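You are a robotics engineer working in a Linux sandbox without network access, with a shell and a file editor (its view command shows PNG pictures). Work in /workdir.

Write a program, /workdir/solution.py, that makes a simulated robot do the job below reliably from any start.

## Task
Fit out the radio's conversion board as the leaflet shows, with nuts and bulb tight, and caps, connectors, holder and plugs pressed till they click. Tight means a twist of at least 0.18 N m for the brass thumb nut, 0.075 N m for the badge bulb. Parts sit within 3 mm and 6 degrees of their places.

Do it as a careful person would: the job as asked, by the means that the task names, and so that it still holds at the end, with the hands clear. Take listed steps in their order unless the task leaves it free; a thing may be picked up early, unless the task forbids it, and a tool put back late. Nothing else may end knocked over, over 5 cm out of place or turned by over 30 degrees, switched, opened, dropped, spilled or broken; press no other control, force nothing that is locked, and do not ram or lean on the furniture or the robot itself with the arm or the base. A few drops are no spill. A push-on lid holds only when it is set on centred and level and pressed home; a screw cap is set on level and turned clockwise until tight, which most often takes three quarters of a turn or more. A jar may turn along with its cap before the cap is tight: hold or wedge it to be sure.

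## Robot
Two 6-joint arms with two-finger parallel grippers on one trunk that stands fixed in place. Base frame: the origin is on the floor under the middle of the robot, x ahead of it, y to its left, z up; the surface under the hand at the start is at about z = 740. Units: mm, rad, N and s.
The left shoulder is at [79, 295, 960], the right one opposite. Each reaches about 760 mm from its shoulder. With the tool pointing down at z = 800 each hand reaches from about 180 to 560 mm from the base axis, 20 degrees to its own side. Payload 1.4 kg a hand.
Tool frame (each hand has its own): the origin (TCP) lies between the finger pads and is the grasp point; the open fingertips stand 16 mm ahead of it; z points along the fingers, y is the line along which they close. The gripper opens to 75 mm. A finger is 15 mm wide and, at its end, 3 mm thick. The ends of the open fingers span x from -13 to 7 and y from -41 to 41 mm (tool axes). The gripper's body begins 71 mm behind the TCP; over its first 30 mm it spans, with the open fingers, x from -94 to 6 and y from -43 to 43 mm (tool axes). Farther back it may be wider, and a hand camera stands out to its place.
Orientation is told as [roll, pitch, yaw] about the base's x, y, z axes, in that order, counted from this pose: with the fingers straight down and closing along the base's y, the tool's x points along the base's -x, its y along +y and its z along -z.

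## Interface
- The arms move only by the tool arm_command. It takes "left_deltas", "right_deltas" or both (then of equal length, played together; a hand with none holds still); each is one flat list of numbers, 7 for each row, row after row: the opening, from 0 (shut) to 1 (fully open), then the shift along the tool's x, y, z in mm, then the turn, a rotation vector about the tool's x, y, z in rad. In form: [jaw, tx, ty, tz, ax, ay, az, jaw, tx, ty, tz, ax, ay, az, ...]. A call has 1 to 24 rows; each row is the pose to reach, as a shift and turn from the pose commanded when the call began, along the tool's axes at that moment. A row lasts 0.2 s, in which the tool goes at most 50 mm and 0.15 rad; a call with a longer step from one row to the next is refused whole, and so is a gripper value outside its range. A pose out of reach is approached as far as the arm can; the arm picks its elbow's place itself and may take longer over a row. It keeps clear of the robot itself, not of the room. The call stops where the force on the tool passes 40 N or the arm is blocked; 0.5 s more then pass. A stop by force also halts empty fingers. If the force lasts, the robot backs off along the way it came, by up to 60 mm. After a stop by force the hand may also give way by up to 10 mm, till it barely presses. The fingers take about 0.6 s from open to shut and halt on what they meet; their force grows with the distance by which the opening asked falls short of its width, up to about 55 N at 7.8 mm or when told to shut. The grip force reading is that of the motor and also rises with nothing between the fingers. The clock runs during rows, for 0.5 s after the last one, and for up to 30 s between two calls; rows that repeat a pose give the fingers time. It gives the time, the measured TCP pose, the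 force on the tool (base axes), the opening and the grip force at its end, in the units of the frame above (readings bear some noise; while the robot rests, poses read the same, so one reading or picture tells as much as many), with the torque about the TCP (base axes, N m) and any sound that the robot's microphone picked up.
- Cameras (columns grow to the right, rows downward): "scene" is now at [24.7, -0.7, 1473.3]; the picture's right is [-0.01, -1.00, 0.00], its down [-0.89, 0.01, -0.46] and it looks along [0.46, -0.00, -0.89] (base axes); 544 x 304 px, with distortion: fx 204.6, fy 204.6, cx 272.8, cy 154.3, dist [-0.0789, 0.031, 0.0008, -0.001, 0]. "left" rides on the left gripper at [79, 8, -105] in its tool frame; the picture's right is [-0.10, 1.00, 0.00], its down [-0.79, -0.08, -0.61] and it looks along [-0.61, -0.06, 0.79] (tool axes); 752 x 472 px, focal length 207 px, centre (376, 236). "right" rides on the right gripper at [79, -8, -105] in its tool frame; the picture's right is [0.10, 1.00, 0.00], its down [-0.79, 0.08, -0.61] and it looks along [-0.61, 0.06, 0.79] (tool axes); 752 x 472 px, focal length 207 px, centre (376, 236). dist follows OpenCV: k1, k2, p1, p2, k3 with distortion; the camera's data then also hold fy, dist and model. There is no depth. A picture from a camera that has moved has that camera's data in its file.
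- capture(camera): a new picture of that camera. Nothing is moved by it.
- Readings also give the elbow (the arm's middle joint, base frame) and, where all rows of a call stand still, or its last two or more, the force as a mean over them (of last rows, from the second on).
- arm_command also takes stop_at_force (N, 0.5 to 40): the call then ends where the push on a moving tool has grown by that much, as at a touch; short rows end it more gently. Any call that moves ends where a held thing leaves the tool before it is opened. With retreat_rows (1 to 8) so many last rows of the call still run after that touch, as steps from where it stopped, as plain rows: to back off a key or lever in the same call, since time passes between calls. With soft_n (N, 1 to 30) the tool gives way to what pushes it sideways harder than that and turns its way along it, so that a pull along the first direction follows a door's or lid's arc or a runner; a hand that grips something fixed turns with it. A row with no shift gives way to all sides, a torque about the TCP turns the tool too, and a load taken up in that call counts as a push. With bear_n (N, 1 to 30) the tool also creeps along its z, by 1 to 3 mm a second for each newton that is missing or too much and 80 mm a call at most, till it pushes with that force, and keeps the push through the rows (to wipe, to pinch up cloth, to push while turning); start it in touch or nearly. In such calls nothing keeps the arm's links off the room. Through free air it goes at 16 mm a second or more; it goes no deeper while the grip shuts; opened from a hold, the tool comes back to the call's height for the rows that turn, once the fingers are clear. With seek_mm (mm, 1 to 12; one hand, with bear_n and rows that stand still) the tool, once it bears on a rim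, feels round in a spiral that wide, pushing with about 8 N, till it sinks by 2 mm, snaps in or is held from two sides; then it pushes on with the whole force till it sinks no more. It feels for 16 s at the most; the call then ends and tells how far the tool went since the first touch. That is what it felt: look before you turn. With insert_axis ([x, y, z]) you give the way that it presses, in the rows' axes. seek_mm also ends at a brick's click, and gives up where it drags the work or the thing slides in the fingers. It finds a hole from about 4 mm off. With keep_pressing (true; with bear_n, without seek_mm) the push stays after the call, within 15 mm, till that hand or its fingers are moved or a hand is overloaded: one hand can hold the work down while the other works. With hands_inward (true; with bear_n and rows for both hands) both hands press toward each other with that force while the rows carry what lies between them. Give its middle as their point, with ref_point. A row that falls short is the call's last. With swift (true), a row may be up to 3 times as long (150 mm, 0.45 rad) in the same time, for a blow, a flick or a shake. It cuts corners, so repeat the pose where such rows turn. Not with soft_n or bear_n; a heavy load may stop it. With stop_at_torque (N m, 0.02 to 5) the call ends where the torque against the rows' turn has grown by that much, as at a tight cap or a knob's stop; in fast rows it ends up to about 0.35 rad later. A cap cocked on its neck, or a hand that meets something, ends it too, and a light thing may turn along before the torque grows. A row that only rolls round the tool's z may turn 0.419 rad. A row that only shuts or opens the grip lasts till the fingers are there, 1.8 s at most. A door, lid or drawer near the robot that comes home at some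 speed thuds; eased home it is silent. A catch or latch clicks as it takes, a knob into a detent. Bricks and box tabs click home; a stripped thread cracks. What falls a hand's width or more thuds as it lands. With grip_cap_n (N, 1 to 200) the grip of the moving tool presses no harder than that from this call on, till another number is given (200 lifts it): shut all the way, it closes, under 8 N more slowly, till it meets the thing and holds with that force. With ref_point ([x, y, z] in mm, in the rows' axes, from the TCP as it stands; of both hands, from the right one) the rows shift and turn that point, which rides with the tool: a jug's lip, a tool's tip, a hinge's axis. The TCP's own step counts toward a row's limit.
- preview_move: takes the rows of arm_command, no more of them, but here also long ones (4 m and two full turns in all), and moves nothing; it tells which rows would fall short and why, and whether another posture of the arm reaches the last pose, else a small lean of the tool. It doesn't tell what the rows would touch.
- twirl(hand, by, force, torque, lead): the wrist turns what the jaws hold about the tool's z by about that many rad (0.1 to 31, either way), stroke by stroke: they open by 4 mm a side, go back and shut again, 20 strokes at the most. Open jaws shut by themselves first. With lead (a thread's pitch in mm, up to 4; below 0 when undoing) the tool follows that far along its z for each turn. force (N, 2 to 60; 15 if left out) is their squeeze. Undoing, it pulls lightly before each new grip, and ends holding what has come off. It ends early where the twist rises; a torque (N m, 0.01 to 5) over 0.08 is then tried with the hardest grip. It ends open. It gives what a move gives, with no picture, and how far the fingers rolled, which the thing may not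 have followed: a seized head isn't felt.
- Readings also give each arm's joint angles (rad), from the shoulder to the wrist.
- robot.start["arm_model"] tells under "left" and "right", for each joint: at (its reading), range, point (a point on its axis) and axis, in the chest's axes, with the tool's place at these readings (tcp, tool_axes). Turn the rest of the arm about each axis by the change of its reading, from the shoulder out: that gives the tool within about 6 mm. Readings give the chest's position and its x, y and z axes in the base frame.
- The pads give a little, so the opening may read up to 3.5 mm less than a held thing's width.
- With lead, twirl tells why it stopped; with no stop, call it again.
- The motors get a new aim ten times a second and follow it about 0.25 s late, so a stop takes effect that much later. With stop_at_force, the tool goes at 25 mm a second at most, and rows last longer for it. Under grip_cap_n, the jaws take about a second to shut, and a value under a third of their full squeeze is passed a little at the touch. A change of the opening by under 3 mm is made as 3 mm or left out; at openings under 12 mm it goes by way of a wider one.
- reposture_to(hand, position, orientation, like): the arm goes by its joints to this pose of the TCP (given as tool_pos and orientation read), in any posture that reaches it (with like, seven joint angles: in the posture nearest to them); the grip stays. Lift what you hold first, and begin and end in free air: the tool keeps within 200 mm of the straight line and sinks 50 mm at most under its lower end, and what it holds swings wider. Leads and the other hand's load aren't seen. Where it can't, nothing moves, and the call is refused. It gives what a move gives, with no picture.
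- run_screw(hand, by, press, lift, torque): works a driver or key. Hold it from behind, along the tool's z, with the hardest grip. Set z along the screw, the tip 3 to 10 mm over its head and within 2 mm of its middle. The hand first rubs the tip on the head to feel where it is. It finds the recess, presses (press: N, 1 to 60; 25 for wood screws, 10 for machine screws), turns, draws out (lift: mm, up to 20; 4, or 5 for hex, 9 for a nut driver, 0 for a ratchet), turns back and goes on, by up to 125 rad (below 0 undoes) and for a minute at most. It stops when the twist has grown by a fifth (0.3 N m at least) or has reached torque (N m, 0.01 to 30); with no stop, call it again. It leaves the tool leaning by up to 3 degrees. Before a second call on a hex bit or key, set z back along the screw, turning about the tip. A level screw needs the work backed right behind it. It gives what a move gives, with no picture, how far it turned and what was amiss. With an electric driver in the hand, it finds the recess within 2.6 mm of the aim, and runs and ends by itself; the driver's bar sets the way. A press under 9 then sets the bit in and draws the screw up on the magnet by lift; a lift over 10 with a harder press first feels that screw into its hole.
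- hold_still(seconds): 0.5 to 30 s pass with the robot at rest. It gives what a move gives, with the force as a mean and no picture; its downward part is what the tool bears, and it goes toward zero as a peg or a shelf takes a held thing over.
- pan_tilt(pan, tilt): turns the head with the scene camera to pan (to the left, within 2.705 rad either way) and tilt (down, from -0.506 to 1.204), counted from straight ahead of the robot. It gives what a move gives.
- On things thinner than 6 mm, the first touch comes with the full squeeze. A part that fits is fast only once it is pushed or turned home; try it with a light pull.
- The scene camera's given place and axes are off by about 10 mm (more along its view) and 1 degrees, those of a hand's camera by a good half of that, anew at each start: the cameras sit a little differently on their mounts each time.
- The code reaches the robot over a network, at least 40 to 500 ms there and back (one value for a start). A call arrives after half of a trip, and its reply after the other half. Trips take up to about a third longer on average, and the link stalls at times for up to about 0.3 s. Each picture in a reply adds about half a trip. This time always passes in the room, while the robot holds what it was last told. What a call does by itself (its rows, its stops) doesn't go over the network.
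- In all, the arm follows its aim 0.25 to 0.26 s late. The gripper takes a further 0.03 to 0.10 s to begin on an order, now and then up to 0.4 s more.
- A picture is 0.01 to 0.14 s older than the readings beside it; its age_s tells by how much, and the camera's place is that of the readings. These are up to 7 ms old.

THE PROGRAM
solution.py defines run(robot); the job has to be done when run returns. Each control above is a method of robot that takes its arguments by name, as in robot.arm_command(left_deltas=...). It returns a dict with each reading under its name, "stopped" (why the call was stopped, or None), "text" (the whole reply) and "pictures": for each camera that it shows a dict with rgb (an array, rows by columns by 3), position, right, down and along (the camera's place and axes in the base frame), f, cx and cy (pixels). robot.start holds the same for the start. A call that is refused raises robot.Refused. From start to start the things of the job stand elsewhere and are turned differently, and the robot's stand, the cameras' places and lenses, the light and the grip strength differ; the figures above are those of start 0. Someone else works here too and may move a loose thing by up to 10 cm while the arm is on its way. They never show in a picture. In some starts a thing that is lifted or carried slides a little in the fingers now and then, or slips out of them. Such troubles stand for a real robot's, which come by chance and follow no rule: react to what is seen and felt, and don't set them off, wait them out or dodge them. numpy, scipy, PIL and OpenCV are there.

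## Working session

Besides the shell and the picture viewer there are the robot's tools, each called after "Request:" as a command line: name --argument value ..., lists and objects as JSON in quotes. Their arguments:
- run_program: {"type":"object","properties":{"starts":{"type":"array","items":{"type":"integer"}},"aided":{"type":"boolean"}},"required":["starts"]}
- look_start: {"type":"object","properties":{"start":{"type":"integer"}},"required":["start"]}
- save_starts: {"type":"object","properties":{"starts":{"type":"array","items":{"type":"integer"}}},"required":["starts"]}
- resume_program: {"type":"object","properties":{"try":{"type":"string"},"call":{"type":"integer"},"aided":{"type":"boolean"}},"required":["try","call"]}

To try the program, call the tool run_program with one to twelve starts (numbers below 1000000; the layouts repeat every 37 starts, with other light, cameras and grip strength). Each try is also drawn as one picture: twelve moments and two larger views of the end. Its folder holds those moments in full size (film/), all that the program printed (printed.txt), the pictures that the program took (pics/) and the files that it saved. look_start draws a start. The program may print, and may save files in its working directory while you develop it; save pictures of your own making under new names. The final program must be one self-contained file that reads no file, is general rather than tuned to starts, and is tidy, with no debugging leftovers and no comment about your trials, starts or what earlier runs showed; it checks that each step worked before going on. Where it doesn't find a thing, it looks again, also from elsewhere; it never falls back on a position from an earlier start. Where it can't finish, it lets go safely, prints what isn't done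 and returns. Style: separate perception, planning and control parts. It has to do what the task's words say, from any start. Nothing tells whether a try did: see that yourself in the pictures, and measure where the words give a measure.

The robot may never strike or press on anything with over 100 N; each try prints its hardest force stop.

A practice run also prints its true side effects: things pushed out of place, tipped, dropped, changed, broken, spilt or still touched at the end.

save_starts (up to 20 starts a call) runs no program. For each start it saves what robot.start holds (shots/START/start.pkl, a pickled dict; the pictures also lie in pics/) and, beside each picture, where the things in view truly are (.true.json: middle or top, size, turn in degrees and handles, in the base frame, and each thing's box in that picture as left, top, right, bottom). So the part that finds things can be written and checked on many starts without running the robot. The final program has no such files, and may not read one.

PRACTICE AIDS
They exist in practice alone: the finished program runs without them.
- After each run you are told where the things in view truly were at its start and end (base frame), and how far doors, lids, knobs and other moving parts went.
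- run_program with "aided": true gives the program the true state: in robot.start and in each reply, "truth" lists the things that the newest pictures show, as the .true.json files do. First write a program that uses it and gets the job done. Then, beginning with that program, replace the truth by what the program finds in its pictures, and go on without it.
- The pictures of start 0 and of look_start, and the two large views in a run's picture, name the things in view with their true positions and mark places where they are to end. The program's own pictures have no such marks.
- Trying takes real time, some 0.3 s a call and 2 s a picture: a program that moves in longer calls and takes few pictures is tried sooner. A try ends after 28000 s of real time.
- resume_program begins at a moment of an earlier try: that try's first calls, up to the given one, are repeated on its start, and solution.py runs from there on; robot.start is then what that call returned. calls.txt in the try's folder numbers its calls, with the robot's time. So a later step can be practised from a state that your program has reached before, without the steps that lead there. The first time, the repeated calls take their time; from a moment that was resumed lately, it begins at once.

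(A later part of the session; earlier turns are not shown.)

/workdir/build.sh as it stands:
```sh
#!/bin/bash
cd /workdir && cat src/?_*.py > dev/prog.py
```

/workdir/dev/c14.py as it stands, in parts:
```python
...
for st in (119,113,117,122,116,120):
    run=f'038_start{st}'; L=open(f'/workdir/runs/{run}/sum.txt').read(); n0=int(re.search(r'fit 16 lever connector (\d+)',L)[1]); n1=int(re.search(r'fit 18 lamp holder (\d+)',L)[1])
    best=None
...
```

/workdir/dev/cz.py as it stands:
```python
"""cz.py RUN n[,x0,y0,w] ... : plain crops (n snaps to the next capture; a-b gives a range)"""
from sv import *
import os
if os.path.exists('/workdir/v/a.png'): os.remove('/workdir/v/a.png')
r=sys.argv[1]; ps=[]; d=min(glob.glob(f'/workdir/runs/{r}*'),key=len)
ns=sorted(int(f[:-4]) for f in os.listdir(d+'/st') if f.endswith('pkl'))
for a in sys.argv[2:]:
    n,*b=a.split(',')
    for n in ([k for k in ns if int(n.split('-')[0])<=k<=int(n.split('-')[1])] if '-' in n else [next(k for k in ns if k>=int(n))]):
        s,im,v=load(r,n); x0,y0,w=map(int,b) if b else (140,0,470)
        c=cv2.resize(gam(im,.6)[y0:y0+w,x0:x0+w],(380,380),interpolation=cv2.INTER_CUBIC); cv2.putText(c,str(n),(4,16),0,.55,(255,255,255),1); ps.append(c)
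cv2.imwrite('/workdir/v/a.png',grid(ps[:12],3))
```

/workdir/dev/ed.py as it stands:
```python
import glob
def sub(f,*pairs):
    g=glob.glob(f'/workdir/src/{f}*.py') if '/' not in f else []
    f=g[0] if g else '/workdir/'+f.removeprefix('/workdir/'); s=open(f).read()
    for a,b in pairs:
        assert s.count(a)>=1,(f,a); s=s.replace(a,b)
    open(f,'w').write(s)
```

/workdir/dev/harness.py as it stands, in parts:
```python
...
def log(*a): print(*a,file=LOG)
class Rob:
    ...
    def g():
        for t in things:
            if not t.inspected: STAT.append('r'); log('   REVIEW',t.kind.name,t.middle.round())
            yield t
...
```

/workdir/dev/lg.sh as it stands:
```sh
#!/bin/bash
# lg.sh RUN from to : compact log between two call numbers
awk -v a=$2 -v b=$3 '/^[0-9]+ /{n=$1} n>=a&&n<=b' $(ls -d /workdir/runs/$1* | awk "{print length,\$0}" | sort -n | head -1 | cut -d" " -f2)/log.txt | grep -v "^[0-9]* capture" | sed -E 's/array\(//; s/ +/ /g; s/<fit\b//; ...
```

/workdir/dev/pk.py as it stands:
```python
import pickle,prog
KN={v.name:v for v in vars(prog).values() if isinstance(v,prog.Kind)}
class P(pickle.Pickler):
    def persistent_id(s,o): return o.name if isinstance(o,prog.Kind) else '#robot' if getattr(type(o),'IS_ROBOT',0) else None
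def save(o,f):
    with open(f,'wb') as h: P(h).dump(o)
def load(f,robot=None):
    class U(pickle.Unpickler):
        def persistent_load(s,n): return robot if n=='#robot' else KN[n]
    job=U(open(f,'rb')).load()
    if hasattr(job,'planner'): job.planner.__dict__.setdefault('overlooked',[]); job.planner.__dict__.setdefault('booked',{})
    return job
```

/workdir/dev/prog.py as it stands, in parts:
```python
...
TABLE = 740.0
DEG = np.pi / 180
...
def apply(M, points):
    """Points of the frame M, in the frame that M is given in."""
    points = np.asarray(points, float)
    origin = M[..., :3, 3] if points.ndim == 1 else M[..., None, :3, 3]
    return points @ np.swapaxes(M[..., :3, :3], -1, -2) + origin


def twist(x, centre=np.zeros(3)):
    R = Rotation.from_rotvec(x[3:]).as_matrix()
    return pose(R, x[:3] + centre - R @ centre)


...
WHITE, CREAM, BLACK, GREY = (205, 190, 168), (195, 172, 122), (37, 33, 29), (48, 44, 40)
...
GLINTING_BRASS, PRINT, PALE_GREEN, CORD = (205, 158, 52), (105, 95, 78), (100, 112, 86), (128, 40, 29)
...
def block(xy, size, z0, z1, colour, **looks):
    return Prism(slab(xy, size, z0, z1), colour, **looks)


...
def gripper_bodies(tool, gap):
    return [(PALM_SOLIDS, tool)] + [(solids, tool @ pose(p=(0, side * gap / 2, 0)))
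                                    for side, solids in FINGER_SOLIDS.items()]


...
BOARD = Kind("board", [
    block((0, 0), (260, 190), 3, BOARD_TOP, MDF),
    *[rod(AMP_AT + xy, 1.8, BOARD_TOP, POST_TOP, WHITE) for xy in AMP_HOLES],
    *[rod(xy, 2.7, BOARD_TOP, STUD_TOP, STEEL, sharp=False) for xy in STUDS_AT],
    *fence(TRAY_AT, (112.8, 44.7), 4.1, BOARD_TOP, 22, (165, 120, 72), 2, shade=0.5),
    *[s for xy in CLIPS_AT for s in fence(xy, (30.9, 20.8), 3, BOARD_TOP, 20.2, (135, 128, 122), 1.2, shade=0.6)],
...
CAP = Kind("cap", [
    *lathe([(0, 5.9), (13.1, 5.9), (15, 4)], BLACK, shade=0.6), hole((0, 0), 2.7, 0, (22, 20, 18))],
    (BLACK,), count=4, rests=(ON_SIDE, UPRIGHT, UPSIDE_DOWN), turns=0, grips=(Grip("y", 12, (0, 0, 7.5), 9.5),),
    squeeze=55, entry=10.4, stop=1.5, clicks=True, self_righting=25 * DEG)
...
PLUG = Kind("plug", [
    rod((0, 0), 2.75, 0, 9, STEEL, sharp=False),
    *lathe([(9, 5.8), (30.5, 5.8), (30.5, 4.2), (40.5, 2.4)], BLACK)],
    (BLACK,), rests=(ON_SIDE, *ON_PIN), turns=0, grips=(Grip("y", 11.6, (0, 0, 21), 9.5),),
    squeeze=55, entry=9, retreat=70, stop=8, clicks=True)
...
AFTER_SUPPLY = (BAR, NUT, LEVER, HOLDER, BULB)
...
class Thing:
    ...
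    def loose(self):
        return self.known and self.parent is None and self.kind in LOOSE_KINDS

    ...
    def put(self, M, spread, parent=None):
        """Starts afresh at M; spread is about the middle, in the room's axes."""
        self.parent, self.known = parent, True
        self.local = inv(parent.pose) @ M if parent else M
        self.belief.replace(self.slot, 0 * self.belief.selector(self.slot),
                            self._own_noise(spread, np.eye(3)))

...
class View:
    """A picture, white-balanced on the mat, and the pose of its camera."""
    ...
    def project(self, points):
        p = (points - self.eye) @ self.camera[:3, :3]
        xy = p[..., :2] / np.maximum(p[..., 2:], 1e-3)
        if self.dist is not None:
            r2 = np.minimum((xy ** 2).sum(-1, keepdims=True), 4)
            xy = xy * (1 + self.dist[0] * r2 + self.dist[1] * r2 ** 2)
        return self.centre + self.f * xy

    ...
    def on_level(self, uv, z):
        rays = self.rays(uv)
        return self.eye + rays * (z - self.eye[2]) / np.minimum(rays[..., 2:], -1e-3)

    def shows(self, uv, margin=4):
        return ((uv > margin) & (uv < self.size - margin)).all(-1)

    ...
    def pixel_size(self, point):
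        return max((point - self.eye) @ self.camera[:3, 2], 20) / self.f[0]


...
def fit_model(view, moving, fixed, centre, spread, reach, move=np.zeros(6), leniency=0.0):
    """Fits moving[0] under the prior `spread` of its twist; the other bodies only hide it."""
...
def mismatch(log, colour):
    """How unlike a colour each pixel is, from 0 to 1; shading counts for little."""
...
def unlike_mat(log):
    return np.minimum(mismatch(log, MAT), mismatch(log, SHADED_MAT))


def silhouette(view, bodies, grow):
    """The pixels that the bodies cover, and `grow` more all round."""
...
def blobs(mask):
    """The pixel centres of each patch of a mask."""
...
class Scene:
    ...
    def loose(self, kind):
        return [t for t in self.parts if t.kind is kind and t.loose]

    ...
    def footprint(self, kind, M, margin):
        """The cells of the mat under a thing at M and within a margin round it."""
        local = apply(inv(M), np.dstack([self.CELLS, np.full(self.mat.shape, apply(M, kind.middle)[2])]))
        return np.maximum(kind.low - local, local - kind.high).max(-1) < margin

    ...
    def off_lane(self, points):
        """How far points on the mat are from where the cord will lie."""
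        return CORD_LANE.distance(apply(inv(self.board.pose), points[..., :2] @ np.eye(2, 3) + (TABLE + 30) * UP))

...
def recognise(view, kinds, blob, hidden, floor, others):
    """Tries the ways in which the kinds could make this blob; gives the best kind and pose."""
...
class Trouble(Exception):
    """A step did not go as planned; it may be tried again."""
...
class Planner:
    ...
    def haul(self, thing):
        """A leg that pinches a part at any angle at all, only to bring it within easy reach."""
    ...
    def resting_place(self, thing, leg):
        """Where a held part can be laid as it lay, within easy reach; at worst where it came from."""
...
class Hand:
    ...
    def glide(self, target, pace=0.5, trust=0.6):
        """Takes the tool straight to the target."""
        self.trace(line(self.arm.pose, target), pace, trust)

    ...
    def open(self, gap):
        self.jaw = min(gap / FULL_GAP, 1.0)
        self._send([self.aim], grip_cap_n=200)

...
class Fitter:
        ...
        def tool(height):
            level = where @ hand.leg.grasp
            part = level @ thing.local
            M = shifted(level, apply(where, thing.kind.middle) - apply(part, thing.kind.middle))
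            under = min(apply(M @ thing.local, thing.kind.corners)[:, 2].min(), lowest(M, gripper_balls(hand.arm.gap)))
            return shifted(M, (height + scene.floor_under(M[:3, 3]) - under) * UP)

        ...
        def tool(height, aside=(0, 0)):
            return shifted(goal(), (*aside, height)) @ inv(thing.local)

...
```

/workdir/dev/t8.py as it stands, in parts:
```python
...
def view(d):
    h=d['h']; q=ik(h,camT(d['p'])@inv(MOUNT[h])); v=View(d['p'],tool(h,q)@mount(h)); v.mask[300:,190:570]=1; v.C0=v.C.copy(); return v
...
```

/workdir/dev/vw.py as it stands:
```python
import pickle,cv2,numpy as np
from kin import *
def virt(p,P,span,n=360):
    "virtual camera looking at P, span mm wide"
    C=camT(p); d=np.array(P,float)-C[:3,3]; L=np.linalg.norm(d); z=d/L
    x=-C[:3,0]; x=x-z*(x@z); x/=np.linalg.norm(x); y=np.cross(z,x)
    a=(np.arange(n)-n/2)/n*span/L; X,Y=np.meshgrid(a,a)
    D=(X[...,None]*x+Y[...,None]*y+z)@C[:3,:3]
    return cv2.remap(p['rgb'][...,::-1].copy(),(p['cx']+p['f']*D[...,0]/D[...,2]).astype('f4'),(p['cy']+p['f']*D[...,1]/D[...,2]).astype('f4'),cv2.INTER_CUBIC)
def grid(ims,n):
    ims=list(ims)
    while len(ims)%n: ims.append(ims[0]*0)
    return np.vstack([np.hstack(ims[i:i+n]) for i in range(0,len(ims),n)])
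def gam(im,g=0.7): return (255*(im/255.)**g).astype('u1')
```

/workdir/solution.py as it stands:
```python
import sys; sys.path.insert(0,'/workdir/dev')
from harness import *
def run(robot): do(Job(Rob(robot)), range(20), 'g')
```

View /workdir/v/a.png

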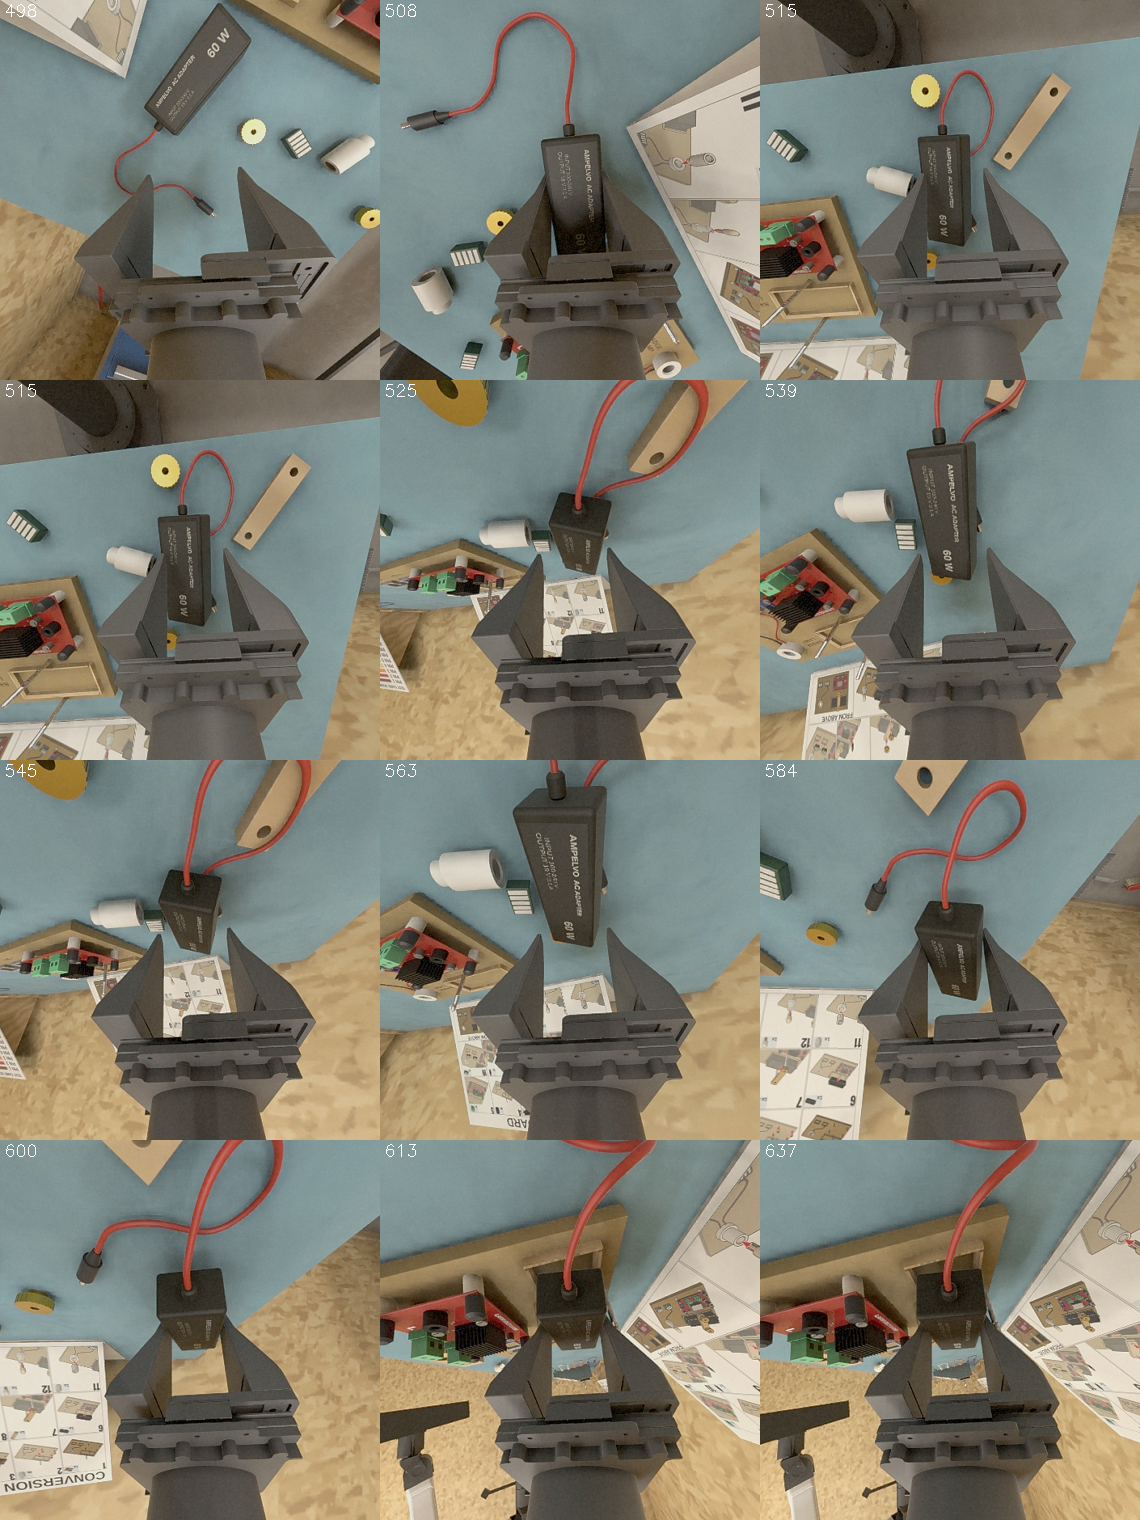

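```bash
cd /workdir && dev/lg.sh 040_start20 509 515 170 | grep -v "^ fit"; dev/lg.sh 040_start25 1017 1023 170 | grep -v "^ fit"; dev/lg.sh 040_start20 583 590 170 | grep -v "^ fit"; cd dev; cat > c25.py <<'E'
import glob,re,numpy as np,collections
rows=collections.defaultdict(list)
for f in glob.glob('../runs/0[34][089]_*/log.txt'):
    L=open(f).read().split('\n'); kind=None; g=[]
    for l in L:
        m=re.match(r'  LEG (.*?) \[',l)
        if m and m[1]!='drag': kind=m[1]
        m=re.match(r'(\d+) \d+s . (\S+) \d+ \[(.*?)\] F \[(.*?)\]',l)
        if m:
            if m[2].startswith('glide<lay'): g.append((int(m[1]),float(m[3].split()[2]),float(m[4].split()[2])))
            elif m[2].startswith('open<let_go<lay') and len(g)>=2: rows[kind].append((g[-2][1]-g[-1][1],g[-1][2],g[-2][2],float(m[4].split()[2]),f.split('/')[2],g[-1][0])); g=[]
for k,r in rows.items():
    a=np.array([x[:4] for x in r]); print(k,len(r),'drop',np.percentile(a[:,0],[1,10,50,90]).round(1),'Fz last',np.percentile(a[:,1],[10,50,90,99]).round(1),'Fz at 4mm',np.percentile(a[:,2],[10,50,90,99]).round(1))
    print('    ',[(x[4],x[5],round(x[0],1),x[2],x[1]) for x in r if x[2]>6][:8])
E
python3 c25.py
```

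```text
509 864s l travel<lay<fetch 21 [456.3 350.6 781.1] F [1.4 -0.2 -1.7]  gap 43.4 49.3
511 866s l glide<lay<fetch 3 [451.4 350. 767.8] F [5.1 0. 3.3]  gap 43.1 47.5
512 867s l glide<lay<fetch 3 [449.7 350.1 765.8] F [6.9 0.5 7.7]  gap 42.8 46.2
513 869s l open<let_go<lay 1 [449.4 350.4 766.9] F [0.94 0.04 0.04]  gap 50.7 0.2
514 871s l glide<withdraw<let_go 4 [454.7 349. 798.3] F [-7.9 -0.3 1.1]  gap 50.7 0.0
1017 1370s l travel<lay<fetch 14 [419.6 407.4 781.1] F [-0.8 -1. -0.8]  gap 42.6 54.5
1019 1372s l glide<lay<fetch 3 [425.2 400.1 773. ] F [-3.9 2.7 11.5]  gap 42.6 54.9
1020 1374s l glide<lay<fetch 5 [426.6 399.1 771.3] F [-5.9 1.9 14.3]  gap 42.6 54.9
1021 1375s l open<let_go<lay 1 [422.9 398.9 766.5] F [-1.9 -0.36 4.84]  gap 51.1 3.1
1022 1376s l glide<withdraw<let_go 4 [418.5 408.3 793.5] F [2.8 1.6 -2.1]  gap 50.5 0.0
583 1001s l travel<lay<recover 7 [532. 436.6 790.5] F [-3.6 -0.3 -1.3]  gap 49.8 49.4
585 1003s l glide<lay<recover 3 [532.9 438.9 775.2] F [1.6 0.9 -1.2]  gap 49.8 49.3
586 1004s l glide<lay<recover 3 [534.1 437.2 770. ] F [-6. -2. -1.5]  gap 49.6 49.8
587 1006s l open<let_go<lay 1 [537. 437.9 770.6] F [-2.27 -0.25 -0.32]  gap 57.7 0.2
588 1007s l glide<withdraw<let_go 4 [537.1 439.3 801.3] F [-2.5 -0.9 -1.7]  gap 57.7 0.1
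590 1009s l open<recover<do 1 [537.3 439.2 801.6] F [-1.19 -0.17 -1.81]  gap 64.7 0.0
bulb 28 drop [2.5 3.1 3.8 4.9] Fz last [0.8 1.4 2.3 3.8] Fz at 4mm [1.1 1.8 2.4 2.6]
     []
lamp holder 50 drop [1.4 2.7 4.  5.3] Fz last [ 0.9  1.7  2.5 15.3] Fz at 4mm [ 0.8  1.7  2.6 12.6]
     [('040_start28', 1696, 1.0, 21.8, 25.8)]
cap 200 drop [0.8 2.3 3.5 4.9] Fz last [ 1.   2.1  4.9 11.3] Fz at 4mm [1.1 1.9 2.7 5.2]
     [('030_start1', 292, 0.4, 9.3, 15.4)]
terminal block 124 drop [0.5 2.5 3.8 5. ] Fz last [ 0.9  1.8  3.4 11.7] Fz at 4mm [1.  1.8 2.7 7.6]
     [('030_start3', 1457, -0.4, 6.4, 15.7), ('030_start3', 1501, 0.4, 8.6, 13.2), ('030_start0', 437, 0.7, 7.9, 6.8)]
power supply 34 drop [0.6 1.  2.6 4.3] Fz last [-0.7  1.2 10.9 25. ] Fz at 4mm [-1.   0.4  5.6 21.5]
     [('039_start163', 605, 3.9, 6.4, 8.9), ('030_start5', 630, 1.8, 7.0, 15.4), ('030_start2', 574, 2.9, 26.4, 29.8), ('040_start25', 1020, 1.7, 11.5, 14.3)]
plug 76 drop [1.7 2.7 4.  5.3] Fz last [0.6 1.4 2.7 6.7] Fz at 4mm [0.4 1.3 1.9 5.9]
     [('039_start151', 1012, 4.4, 15.7, 12.4)]
lever connector 33 drop [2.3 2.8 3.9 5.3] Fz last [0.6 1.7 3.7 9.3] Fz at 4mm [0.8 1.7 2.3 3. ]
     []
spacer 10 drop [1.6 2.3 3.1 5.1] Fz last [1.9 2.3 3.7 7.1] Fz at 4mm [1.2 1.8 2.3 2.4]
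     []
amplifier 80 drop [1.  2.4 4.  5.1] Fz last [0.1 1.  2.5 4.3] Fz at 4mm [0.1 1.  1.6 1.8]
     []
thumb nut 17 drop [1.2 2.1 3.3 5.4] Fz last [0.9 1.7 4.9 6.2] Fz at 4mm [1.2 1.8 2.8 3. ]
     []
clamp bar 3 drop [2.6 3.  4.4 4.5] Fz last [ 2.5  4.  27.  32.2] Fz at 4mm [ 1.9  2.1 21.  25.2]
     [('040_start26', 939, 2.6, 25.7, 32.8)]
```

```bash
cd /workdir/dev && python3 - <<'E'
import ed
ed.sub('h_s',('''        hand.glide(tool(4), 0.25)
''','''        hand.glide(tool(4), 0.25)
        if hand.bears and thing.kind.radius > 40:
            raise Trouble(f"something lies under the {thing.kind.name}")
'''))
E
cd ..; ./build.sh; dev/lg.sh 040_start26 0 680 200 | grep -E "LEG cap|TROUBLE|STEP fit [5-8]|REVIEW cap|blocked" | uniq | head -50; dev/lg.sh 040_start26 540 548 330 | grep -v "^ fit"
```

```text
STEP fit 5 cap
 LEG cap [481. -199. 746.] right yaw -61 tilt -25 -> yaw 60 tilt 50 [324. 88. 742.] width 12
 LEG cap [354. -183. 746.] right yaw 14 tilt -25 -> yaw 60 tilt 50 [324. 88. 742.] width 12
 LEG cap [450. -281. 746.] right yaw 128 tilt -30 -> yaw 75 tilt 45 [284. 88. 742.] width 12
 LEG cap [283. 87. 748.] left yaw 45 tilt -5 -> yaw -135 tilt -5 final lean -0.00 width 12
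STEP fit 6 cap
 LEG cap [432. -380. 746.] right yaw -38 tilt 40 -> yaw 105 tilt -35 [334. -303. 742.] width 12
 LEG cap [334. -304. 748.] right yaw 90 tilt -10 -> yaw -75 tilt -10 final lean -0.00 width 12
STEP fit 7 cap
 TROUBLE no cap is to be found
 LEG cap [331. 95. 746.] left yaw -125 tilt 10 askew 38.25 lean -0.00 axis [0. -0.97 0.23]
 LEG cap [290. 94. 746.] left yaw -111 tilt 40 -> yaw 75 tilt -50 final lean -0.00 width 12
547 916s l press 4 [398.8 100.9 797.7] F [1.51 -0.46 30.48]  gap 10.7 58.3 stops so far: 1 stopped in row 4 (left hand): the arm was blocked (hand on something outside); the commanded pose is now the 
 TROUBLE move stopped: stopped in row 4 (left hand): the arm was blocked (hand on something outside); the commanded pose is now the measured one
 TROUBLE the cap is not where it was
 LEG cap [284. 93. 746.] left yaw -95 tilt 40 -> yaw 105 tilt -35 [309. 347. 742.] width 12
 LEG cap [310. 347. 748.] left yaw -75 tilt 0 -> yaw -45 tilt 0 final lean -0.00 width 12
STEP fit 8 cap
 LEG cap [337. 123. 746.] left yaw 16 tilt -25 -> yaw -45 tilt 50 [429. 236. 742.] width 12
 TROUBLE the cap is not where it was
 LEG cap [427. 239. 748.] left yaw 90 tilt -5 -> yaw -150 tilt -5 final lean -0.00 width 12
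540 905s l press 4 [402. 104.4 790.6] F [-3.49 -0.47 6.52]  gap 10.7 58.1
 at [0.4 0.3 -0.1 -0.1 -0. 0. ]
541 907s l press 4 [402.4 105.2 789.4] F [-2.84 -0.88 10.77]  gap 10.7 58.7
 at [-0.6 0.5 -0.5 -0.1 0.3 -0. ]
542 908s l press 4 [402.3 105.3 788.3] F [2.69 -0.05 13.01]  gap 10.7 58.1
 at [-0.7 0.4 -1.1 0.1 0.4 -0. ]
543 910s l press 4 [402. 105.4 787.4] F [-0.8 -0.37 18.11]  gap 10.7 58.1
 at [-1.1 0.2 -1. 0. 0.6 -0. ]
544 911s l press 4 [401.6 104.7 786.5] F [0.18 -0.2 20.91]  gap 10.7 57.9
 at [-1.4 0.1 -1.4 -0.1 0.8 -0. ]
545 913s l press 4 [399.9 105.5 785. ] F [1.43 -0.17 25.15]  gap 10.7 57.9
 at [-1.3 -1.9 -2. -0.1 0.9 -0. ]
546 914s l press 4 [399.2 105.2 784.1] F [1.42 -0.04 27.86]  gap 10.7 58.3
 at [-1.7 -2.4 -2.4 -0.5 1.1 -0. ]
547 916s l press 4 [398.8 100.9 797.7] F [1.51 -0.46 30.48]  gap 10.7 58.3 stops so far: 1 stopped in row 4 (left hand): the arm was blocked (hand on something outside); the commanded pose is now the measured one
 TROUBLE move stopped: stopped in row 4 (left hand): the arm was blocked (hand on something outside); the commanded pose is now the measured one
548 917s l glide<rise<recover 5 [399.3 104.6 806.6] F [0.7 0.5 -1.7]  gap 10.7 58.5 stops so far: 1
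 at [-0.7 -2. 15.5 -0.4 0.7 -0. ]
```

```bash
cd /workdir/dev; python3 - <<'E'
import pickle,glob,numpy as np
prev=None
for n in sorted(int(f.split('/')[-1][:-4]) for f in glob.glob('../runs/040_start26/st/*.pkl')):
    if n>520: break
    d=pickle.load(open(f'../runs/040_start26/st/{n}.pkl','rb'))
    cur=[tuple((p[:3,3]/10).round().astype(int)*10) for k,p,h in d['things'] if k=='cap' and p[2,3]<760]
    if prev is None or len(cur)!=len(prev) : print(n,[(int(a),int(b)) for a,b,c in cur])
    prev=cur
E
cd ..; dev/lg.sh 040_start26 524 541 150 | grep -E "seen| at|press"; cd dev; python3 cz.py 040_start26 244 290 296 300 304 480 486 490 494
```

```text
7 []
26 [(480, -190), (350, -190)]
28 [(480, -190), (350, -190), (440, -380), (450, -270)]
165 [(350, -190), (440, -380), (450, -290)]
173 [(330, 90), (350, -190), (440, -380), (450, -290)]
175 [(350, -190), (440, -380), (450, -290)]
184 [(440, -390), (450, -290)]
191 [(330, 100), (440, -390), (450, -290)]
194 [(440, -390), (450, -290)]
211 [(440, -380)]
218 [(440, -380), (280, 90)]
229 [(440, -380)]
260 []
263 [(330, -300)]
277 []
494 [(330, 90)]
500 [(330, 90), (340, 100)]
512 [(340, 100)]
519 [(290, 90), (340, 100)]
 at [-1.1 -1.4 23.9 0.2 0.1 0. ]
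 seen [-1.6 -0.6 23.5 0.1 -0.2 -0. ] slid [2. 1.5 1.5] sd [0.2 0.4] 
 at [-0.5 0.4 13.7 0.1 -0. -0. ]
 seen [-0.8 0.7 13.5 0.1 -0.4 -0. ] slid [2.1 1.5 1.8] sd [0.2 0.4] 
 at [-0.5 0.9 13.3 -0.4 -0.5 0. ]
 at [1.1 0.6 3.4 0.1 -0.3 -0. ]
 at [1. 0.5 1.5 -0.1 -0.3 -0. ]
540 905s l press 4 [402. 104.4 790.6] F [-3.49 -0.47 6.52]  gap 10.7 58.1
 at [0.4 0.3 -0.1 -0.1 -0. 0. ]
541 907s l press 4 [402.4 105.2 789.4] F [-2.84 -0.88 10.77]  gap 10.7 58.7
 at [-0.6 0.5 -0.5 -0.1 0.3 -0. ]
```

View /workdir/v/a.png

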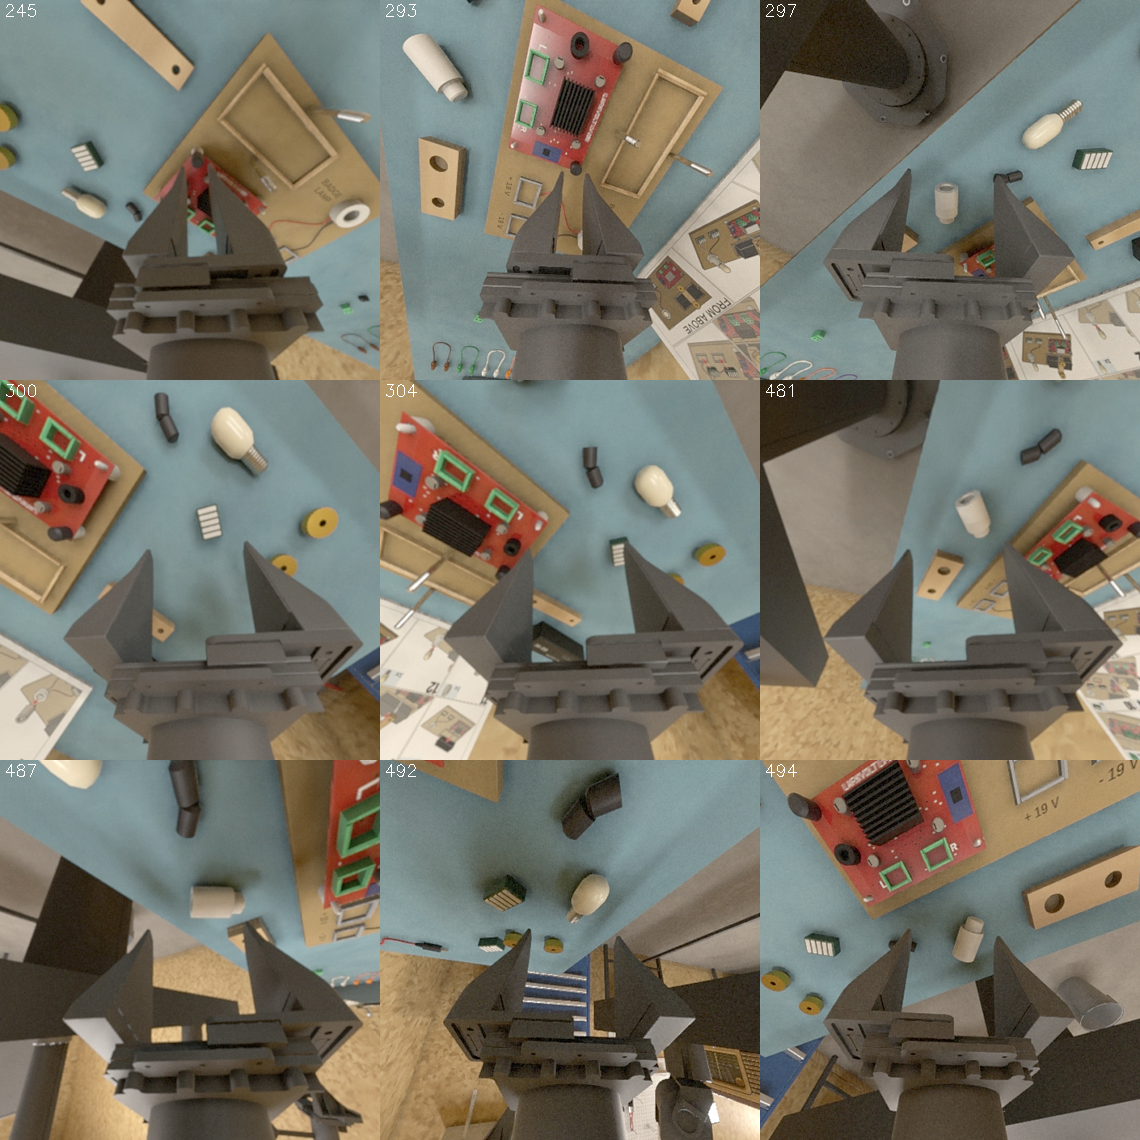

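```bash
cd /workdir/dev && python3 - <<'E'
import ed
ed.sub('e_s',('''                    match = plain and recognise(view, kinds, blob, hidden, floor, bodies)
''','''                    match = plain and recognise(view, kinds, blob, hidden, floor, bodies)
                    twins = [k for k in kinds if k in wanted and k.count > 1]   # two may touch each other
                    if plain and not match and view.pixel_size(spot) < 1:
                        match = recognise(view, twins, half_of(blob), hidden, floor, bodies)
'''))
ed.sub('d_v',('''def guess_poses(view''','''def half_of(blob):
    """The pixels of one end of a patch."""
    centred = blob - blob.mean(0)
    return blob[centred @ np.linalg.eigh(centred.T @ centred)[1][:, 1] > 0]


def guess_poses(view'''))
E
cd ..; ./build.sh; cd dev; cat > c26.py <<'E'
from harness import *
import sv
class R: start=None; n=0
job=pk.load('/workdir/runs/040_start26/ck293.pkl',R()); sc=job.scene
for n in (300,304,481,487,492):
    s,im,v=sv.load('040_start26',n); others=[(pk.KN[k].solids,M) for k,M,h in s['things']]+gripper_bodies(s['tool'],s['gap'])
    hidden=silhouette(v,others,2); un=mismatch(v.log,BLACK); sr=unlike_mat(v.log)
    for blob in blobs((un<0.9)&(un<sr)&~hidden):
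        spot=v.on_level(blob.mean(0),750)
        if norm(spot-(330,100,750))<25:
            for b in (blob,half_of(blob)):
                m=recognise(v,[CAP],b,hidden,TABLE,others); print(n,round(v.pixel_size(spot),2),m and (apply(m[1],CAP.middle).round(),m[1][:3,2].round(2)))
print(recognise(v,[],half_of(blob),hidden,TABLE,others))
# lane clearing on all scenes before the supply
import glob
for d in sorted(glob.glob('../runs/040_start*')):
    n=[l for l in open(d+'/sum.txt') if l.startswith('fit 11')][0].split()[4]
    job=pk.load(f'{d}/ck{n}.pkl',R()); sc=job.scene; pl=job.planner; pl.setbacks=[]; out=[]
    for kind in AFTER_SUPPLY:
        for t in sc.loose(kind):
            if sc.off_lane(apply(t.pose,kind.corners)).min()<0:
                try: l=pl.haul(t)
                except Trouble as e: out.append(str(e)); continue
                l.width=min(g.width for g in kind.grips); sc.mat|=sc.footprint(kind,t.pose,10); M=pl.resting_place(t,l); t.put(M,np.ones(6)*.01)
                out.append(f"{kind.name.split()[-1]}->{apply(inv(sc.board.pose),t.middle)[:2].round()} gap {sc.off_lane(apply(M,kind.corners)).min():.0f}")
    print(d[-2:],*out)
E
python3 c26.py
```

```text
300 0.64 None
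300 0.64 None
304 0.64 None
304 0.64 None
481 0.66 (array([340., 109., 746.]), array([0.43, 0.9 , 0.  ]))
481 0.66 (array([332.,  96., 746.]), array([-0.71, -0.7 ,  0.  ]))
487 0.46 None
487 0.46 None
492 0.35 None
492 0.35 None
492 0.37 None
492 0.37 None
None
20 nut->[-162. -169.] gap 84 connector->[ -37. -141.] gap 99
21 connector->[-173. -139.] gap 55
22 nut->[-250. -174.] gap 89
23 connector->[-191. -150.] gap 68
24 bar->[-253. -153.] gap 66 nut->[-138. -172.] gap 88 connector->[-188. -192.] gap 108
25 bar->[-306. -148.] gap 64
26 bar->[-367. -157.] gap 66 connector->[-402.  -77.] gap 49
27 bar->[ -55. -136.] gap 57 holder->[-387.  -41.] gap 29
28 nut->[-389. -126.] gap 57
29 bar->[-212. -146.] gap 59 nut->[-117. -155.] gap 72
30 bar->[-161. -152.] gap 44 nut->[-326. -167.] gap 82
31 holder->[-316. -182.] gap 86
```

```bash
cd /workdir/dev; cat > c27.py <<'E'
from harness import *
import sv
ps=[]
for n in (300,304,487,492):
    s,im,v=sv.load('040_start26',n); others=[(pk.KN[k].solids,M) for k,M,h in s['things']]+gripper_bodies(s['tool'],s['gap'])
    hidden=silhouette(v,others,2); un=mismatch(v.log,BLACK); sr=unlike_mat(v.log)
    for blob in blobs((un<0.9)&(un<sr)&~hidden):
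        spot=v.on_level(blob.mean(0),750)
        if norm(spot-(330,100,750))<25:
            b=half_of(blob); g=guess_poses(v,CAP,b,hidden,TABLE); print(n,len(blob),len(b),[round(x[0],2) for x in g[:4]])
            for sc_,M in g[:2]:
                mid=apply(M,CAP.middle); f=fit_model(v,[(CAP.solids,M)],others,mid,np.diag(np.square([3,3,1,DEG,DEG,12*DEG])),8); print('   ',f and (f.count,round(f.share,2)))
            a=im.copy(); a[b[:,1].astype(int),b[:,0].astype(int),2]+=60; c=blob.mean(0).astype(int); ps.append(cv2.resize(np.pad(a,((60,60),(60,60),(0,0)))[c[1]:c[1]+120,c[0]:c[0]+120],None,fx=2.5,fy=2.5))
cv2.imwrite('/workdir/v/a.png',np.hstack(ps))
E
python3 c27.py
```

```text
300 107 52 []
304 28 13 []
487 129 63 []
492 553 290 []
492 84 43 []
```

View /workdir/v/a.png

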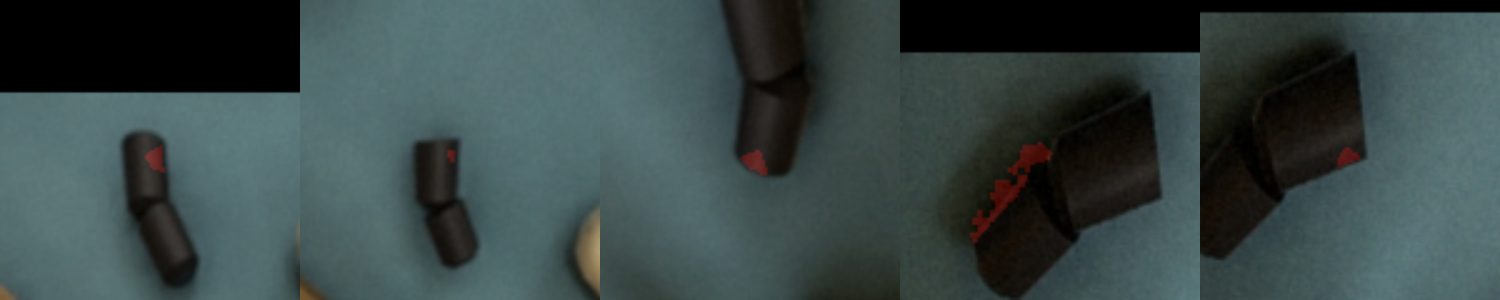

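```bash
cd /workdir/dev; cat > c28.py <<'E'
from harness import *
import sv,glob
rows=[]
TAIL=[block((0,0),(22,22),39,56,CORD)]
for d in sorted(glob.glob('../runs/040_start*'))+sorted(glob.glob('../runs/039_start*')):
    run=d.split('/')[-1]; ns=sorted(int(f.split('/')[-1][:-4]) for f in glob.glob(f'{d}/st/*.pkl'))
    k0=0
    for n in ns[::2]:
        s=pickle.load(open(f'{d}/st/{n}.pkl','rb')); pl=[M for k,M,h in s['things'] if k=='plug' and not h and M[2,3]<756]
        if len(pl)!=1 or not (n<60 or n>400): continue
        M=pl[0]; v=View.__new__(View); v.camera,v.dist,v.f,v.centre,v.size=s['cam'],None,s['f'],s['c'],np.array([752,472])
        mid=apply(M,PLUG.middle)
        if v.pixel_size(mid)>1.9 or not v.shows(v.project(mid),15) or k0>14: continue
        s,im,v=sv.load(run,n); others=[(pk.KN[k].solids,N) for k,N,h in s['things'] if k!='plug']+gripper_bodies(s['tool'],s['gap'])
        f=fit_model(v,[(PLUG.solids,M)],others,mid,np.diag(np.square([4,4,1,DEG,DEG,8*DEG])),6)
        if not f or f.share<0.6 or f.count<14: continue
        M=twist(f.move,mid)@M; k0+=1
        hidden=silhouette(v,[(BOARD.solids[1:],N) if so is BOARD.solids else (so,N) for so,N in others],2)|np.maximum.accumulate(silhouette(v,[(so[-1:],N) for so,N in gripper_bodies(s['tool'],s['gap'])],16))
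        r=[]
        for N in (M,twist(np.r_[0,0,0,0,0,np.pi],mid)@M):
            z=silhouette(v,[(TAIL,N)],0); L=v.log[z]; red=L[:,0]-L[:,1]
            r+=[hidden[z].mean() if z.any() else 1,(mismatch(L,CORD)<0.6).sum(),(red>0.25).sum()]
        rows.append((v.pixel_size(mid),*r,run,n))
a=np.array([r[:7] for r in rows],float); print(len(a))
for lo,hi in((0,.6),(.6,1),(1,1.4),(1.4,1.9)):
    s=(a[:,0]>lo)&(a[:,0]<hi); o=s&(a[:,1]<0.3); o2=s&(a[:,4]<0.3)
    print(lo,hi,s.sum(),o.sum(),'mism',np.percentile(a[o,2],[0,3,10,50]),'red',np.percentile(a[o,3],[0,3,10,50]),'| flipped',np.percentile(a[o2,5],[50,90,100]),np.percentile(a[o2,6],[50,90,100]))
print([(r[7][4:],r[8],round(r[0],1),round(r[1],2)) for r in rows if r[1]<0.3 and r[3]<3])
E
time python3 c28.py
```

```text
329
0 0.6 15 14 mism [121.   122.17 125.8  207.  ] red [180.   181.56 184.6  270.  ] | flipped [0. 0. 0.] [16.  54.2 81. ]
0.6 1 146 132 mism [23.   29.86 40.3  90.  ] red [ 70.    77.86  96.   147.  ] | flipped [ 0.  0. 10.] [ 0.  4. 85.]
1 1.4 121 97 mism [ 0.   0.   0.6 35. ] red [17.   28.68 38.2  72.  ] | flipped [0. 0. 6.] [ 0.  2. 23.]
1.4 1.9 47 35 mism [0. 0. 0. 5.] red [ 0.  0.  0. 39.] | flipped [0. 0. 7.] [ 0.   0.4 81. ]
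[('start30', 56, np.float64(1.5), np.float64(0.0)), ('start151', 424, np.float64(1.6), np.float64(0.0)), ('start151', 436, np.float64(1.6), np.float64(0.0)), ('start151', 454, np.float64(1.9), np.float64(0.0)), ('start162', 556, np.float64(1.6), np.float64(0.0))]
real	0m11.006s
user	0m7.712s
sys	0m0.677s
```

```bash
cd /workdir && ls && wc -l src/* && cat build.sh && cat dev/go.sh && ls runs | tail -15
```

```text
build.sh
dev
pics
rect.py
runs
shots
solution.py
src
src_030
src_032
src_033
src_034a
src_035
src_036
src_038
src_039
src_040
start0
topdown.py
v
   135 src/a_geometry.py
   354 src/b_models.py
   211 src/c_belief.py
   384 src/d_vision.py
   354 src/e_scene.py
   544 src/f_planning.py
   139 src/g_control.py
   397 src/h_skills.py
   281 src/i_job.py
  2799 total
#!/bin/bash
cd /workdir && cat src/?_*.py > dev/prog.py
#!/bin/bash
# go.sh 'steps' [first]
cd /workdir && ./build.sh && printf "import sys; sys.path.insert(0,'/workdir/dev')\nfrom harness import *\ndef run(robot): do(Job(Rob(robot)), $1, ${2:-True})\n" > solution.py; cat solution.py | tail -1
039_start165
039_start166
039_start167
040_start20
040_start21
040_start22
040_start23
040_start24
040_start25
040_start26
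040_start27
040_start28
040_start29
040_start30
040_start31
```

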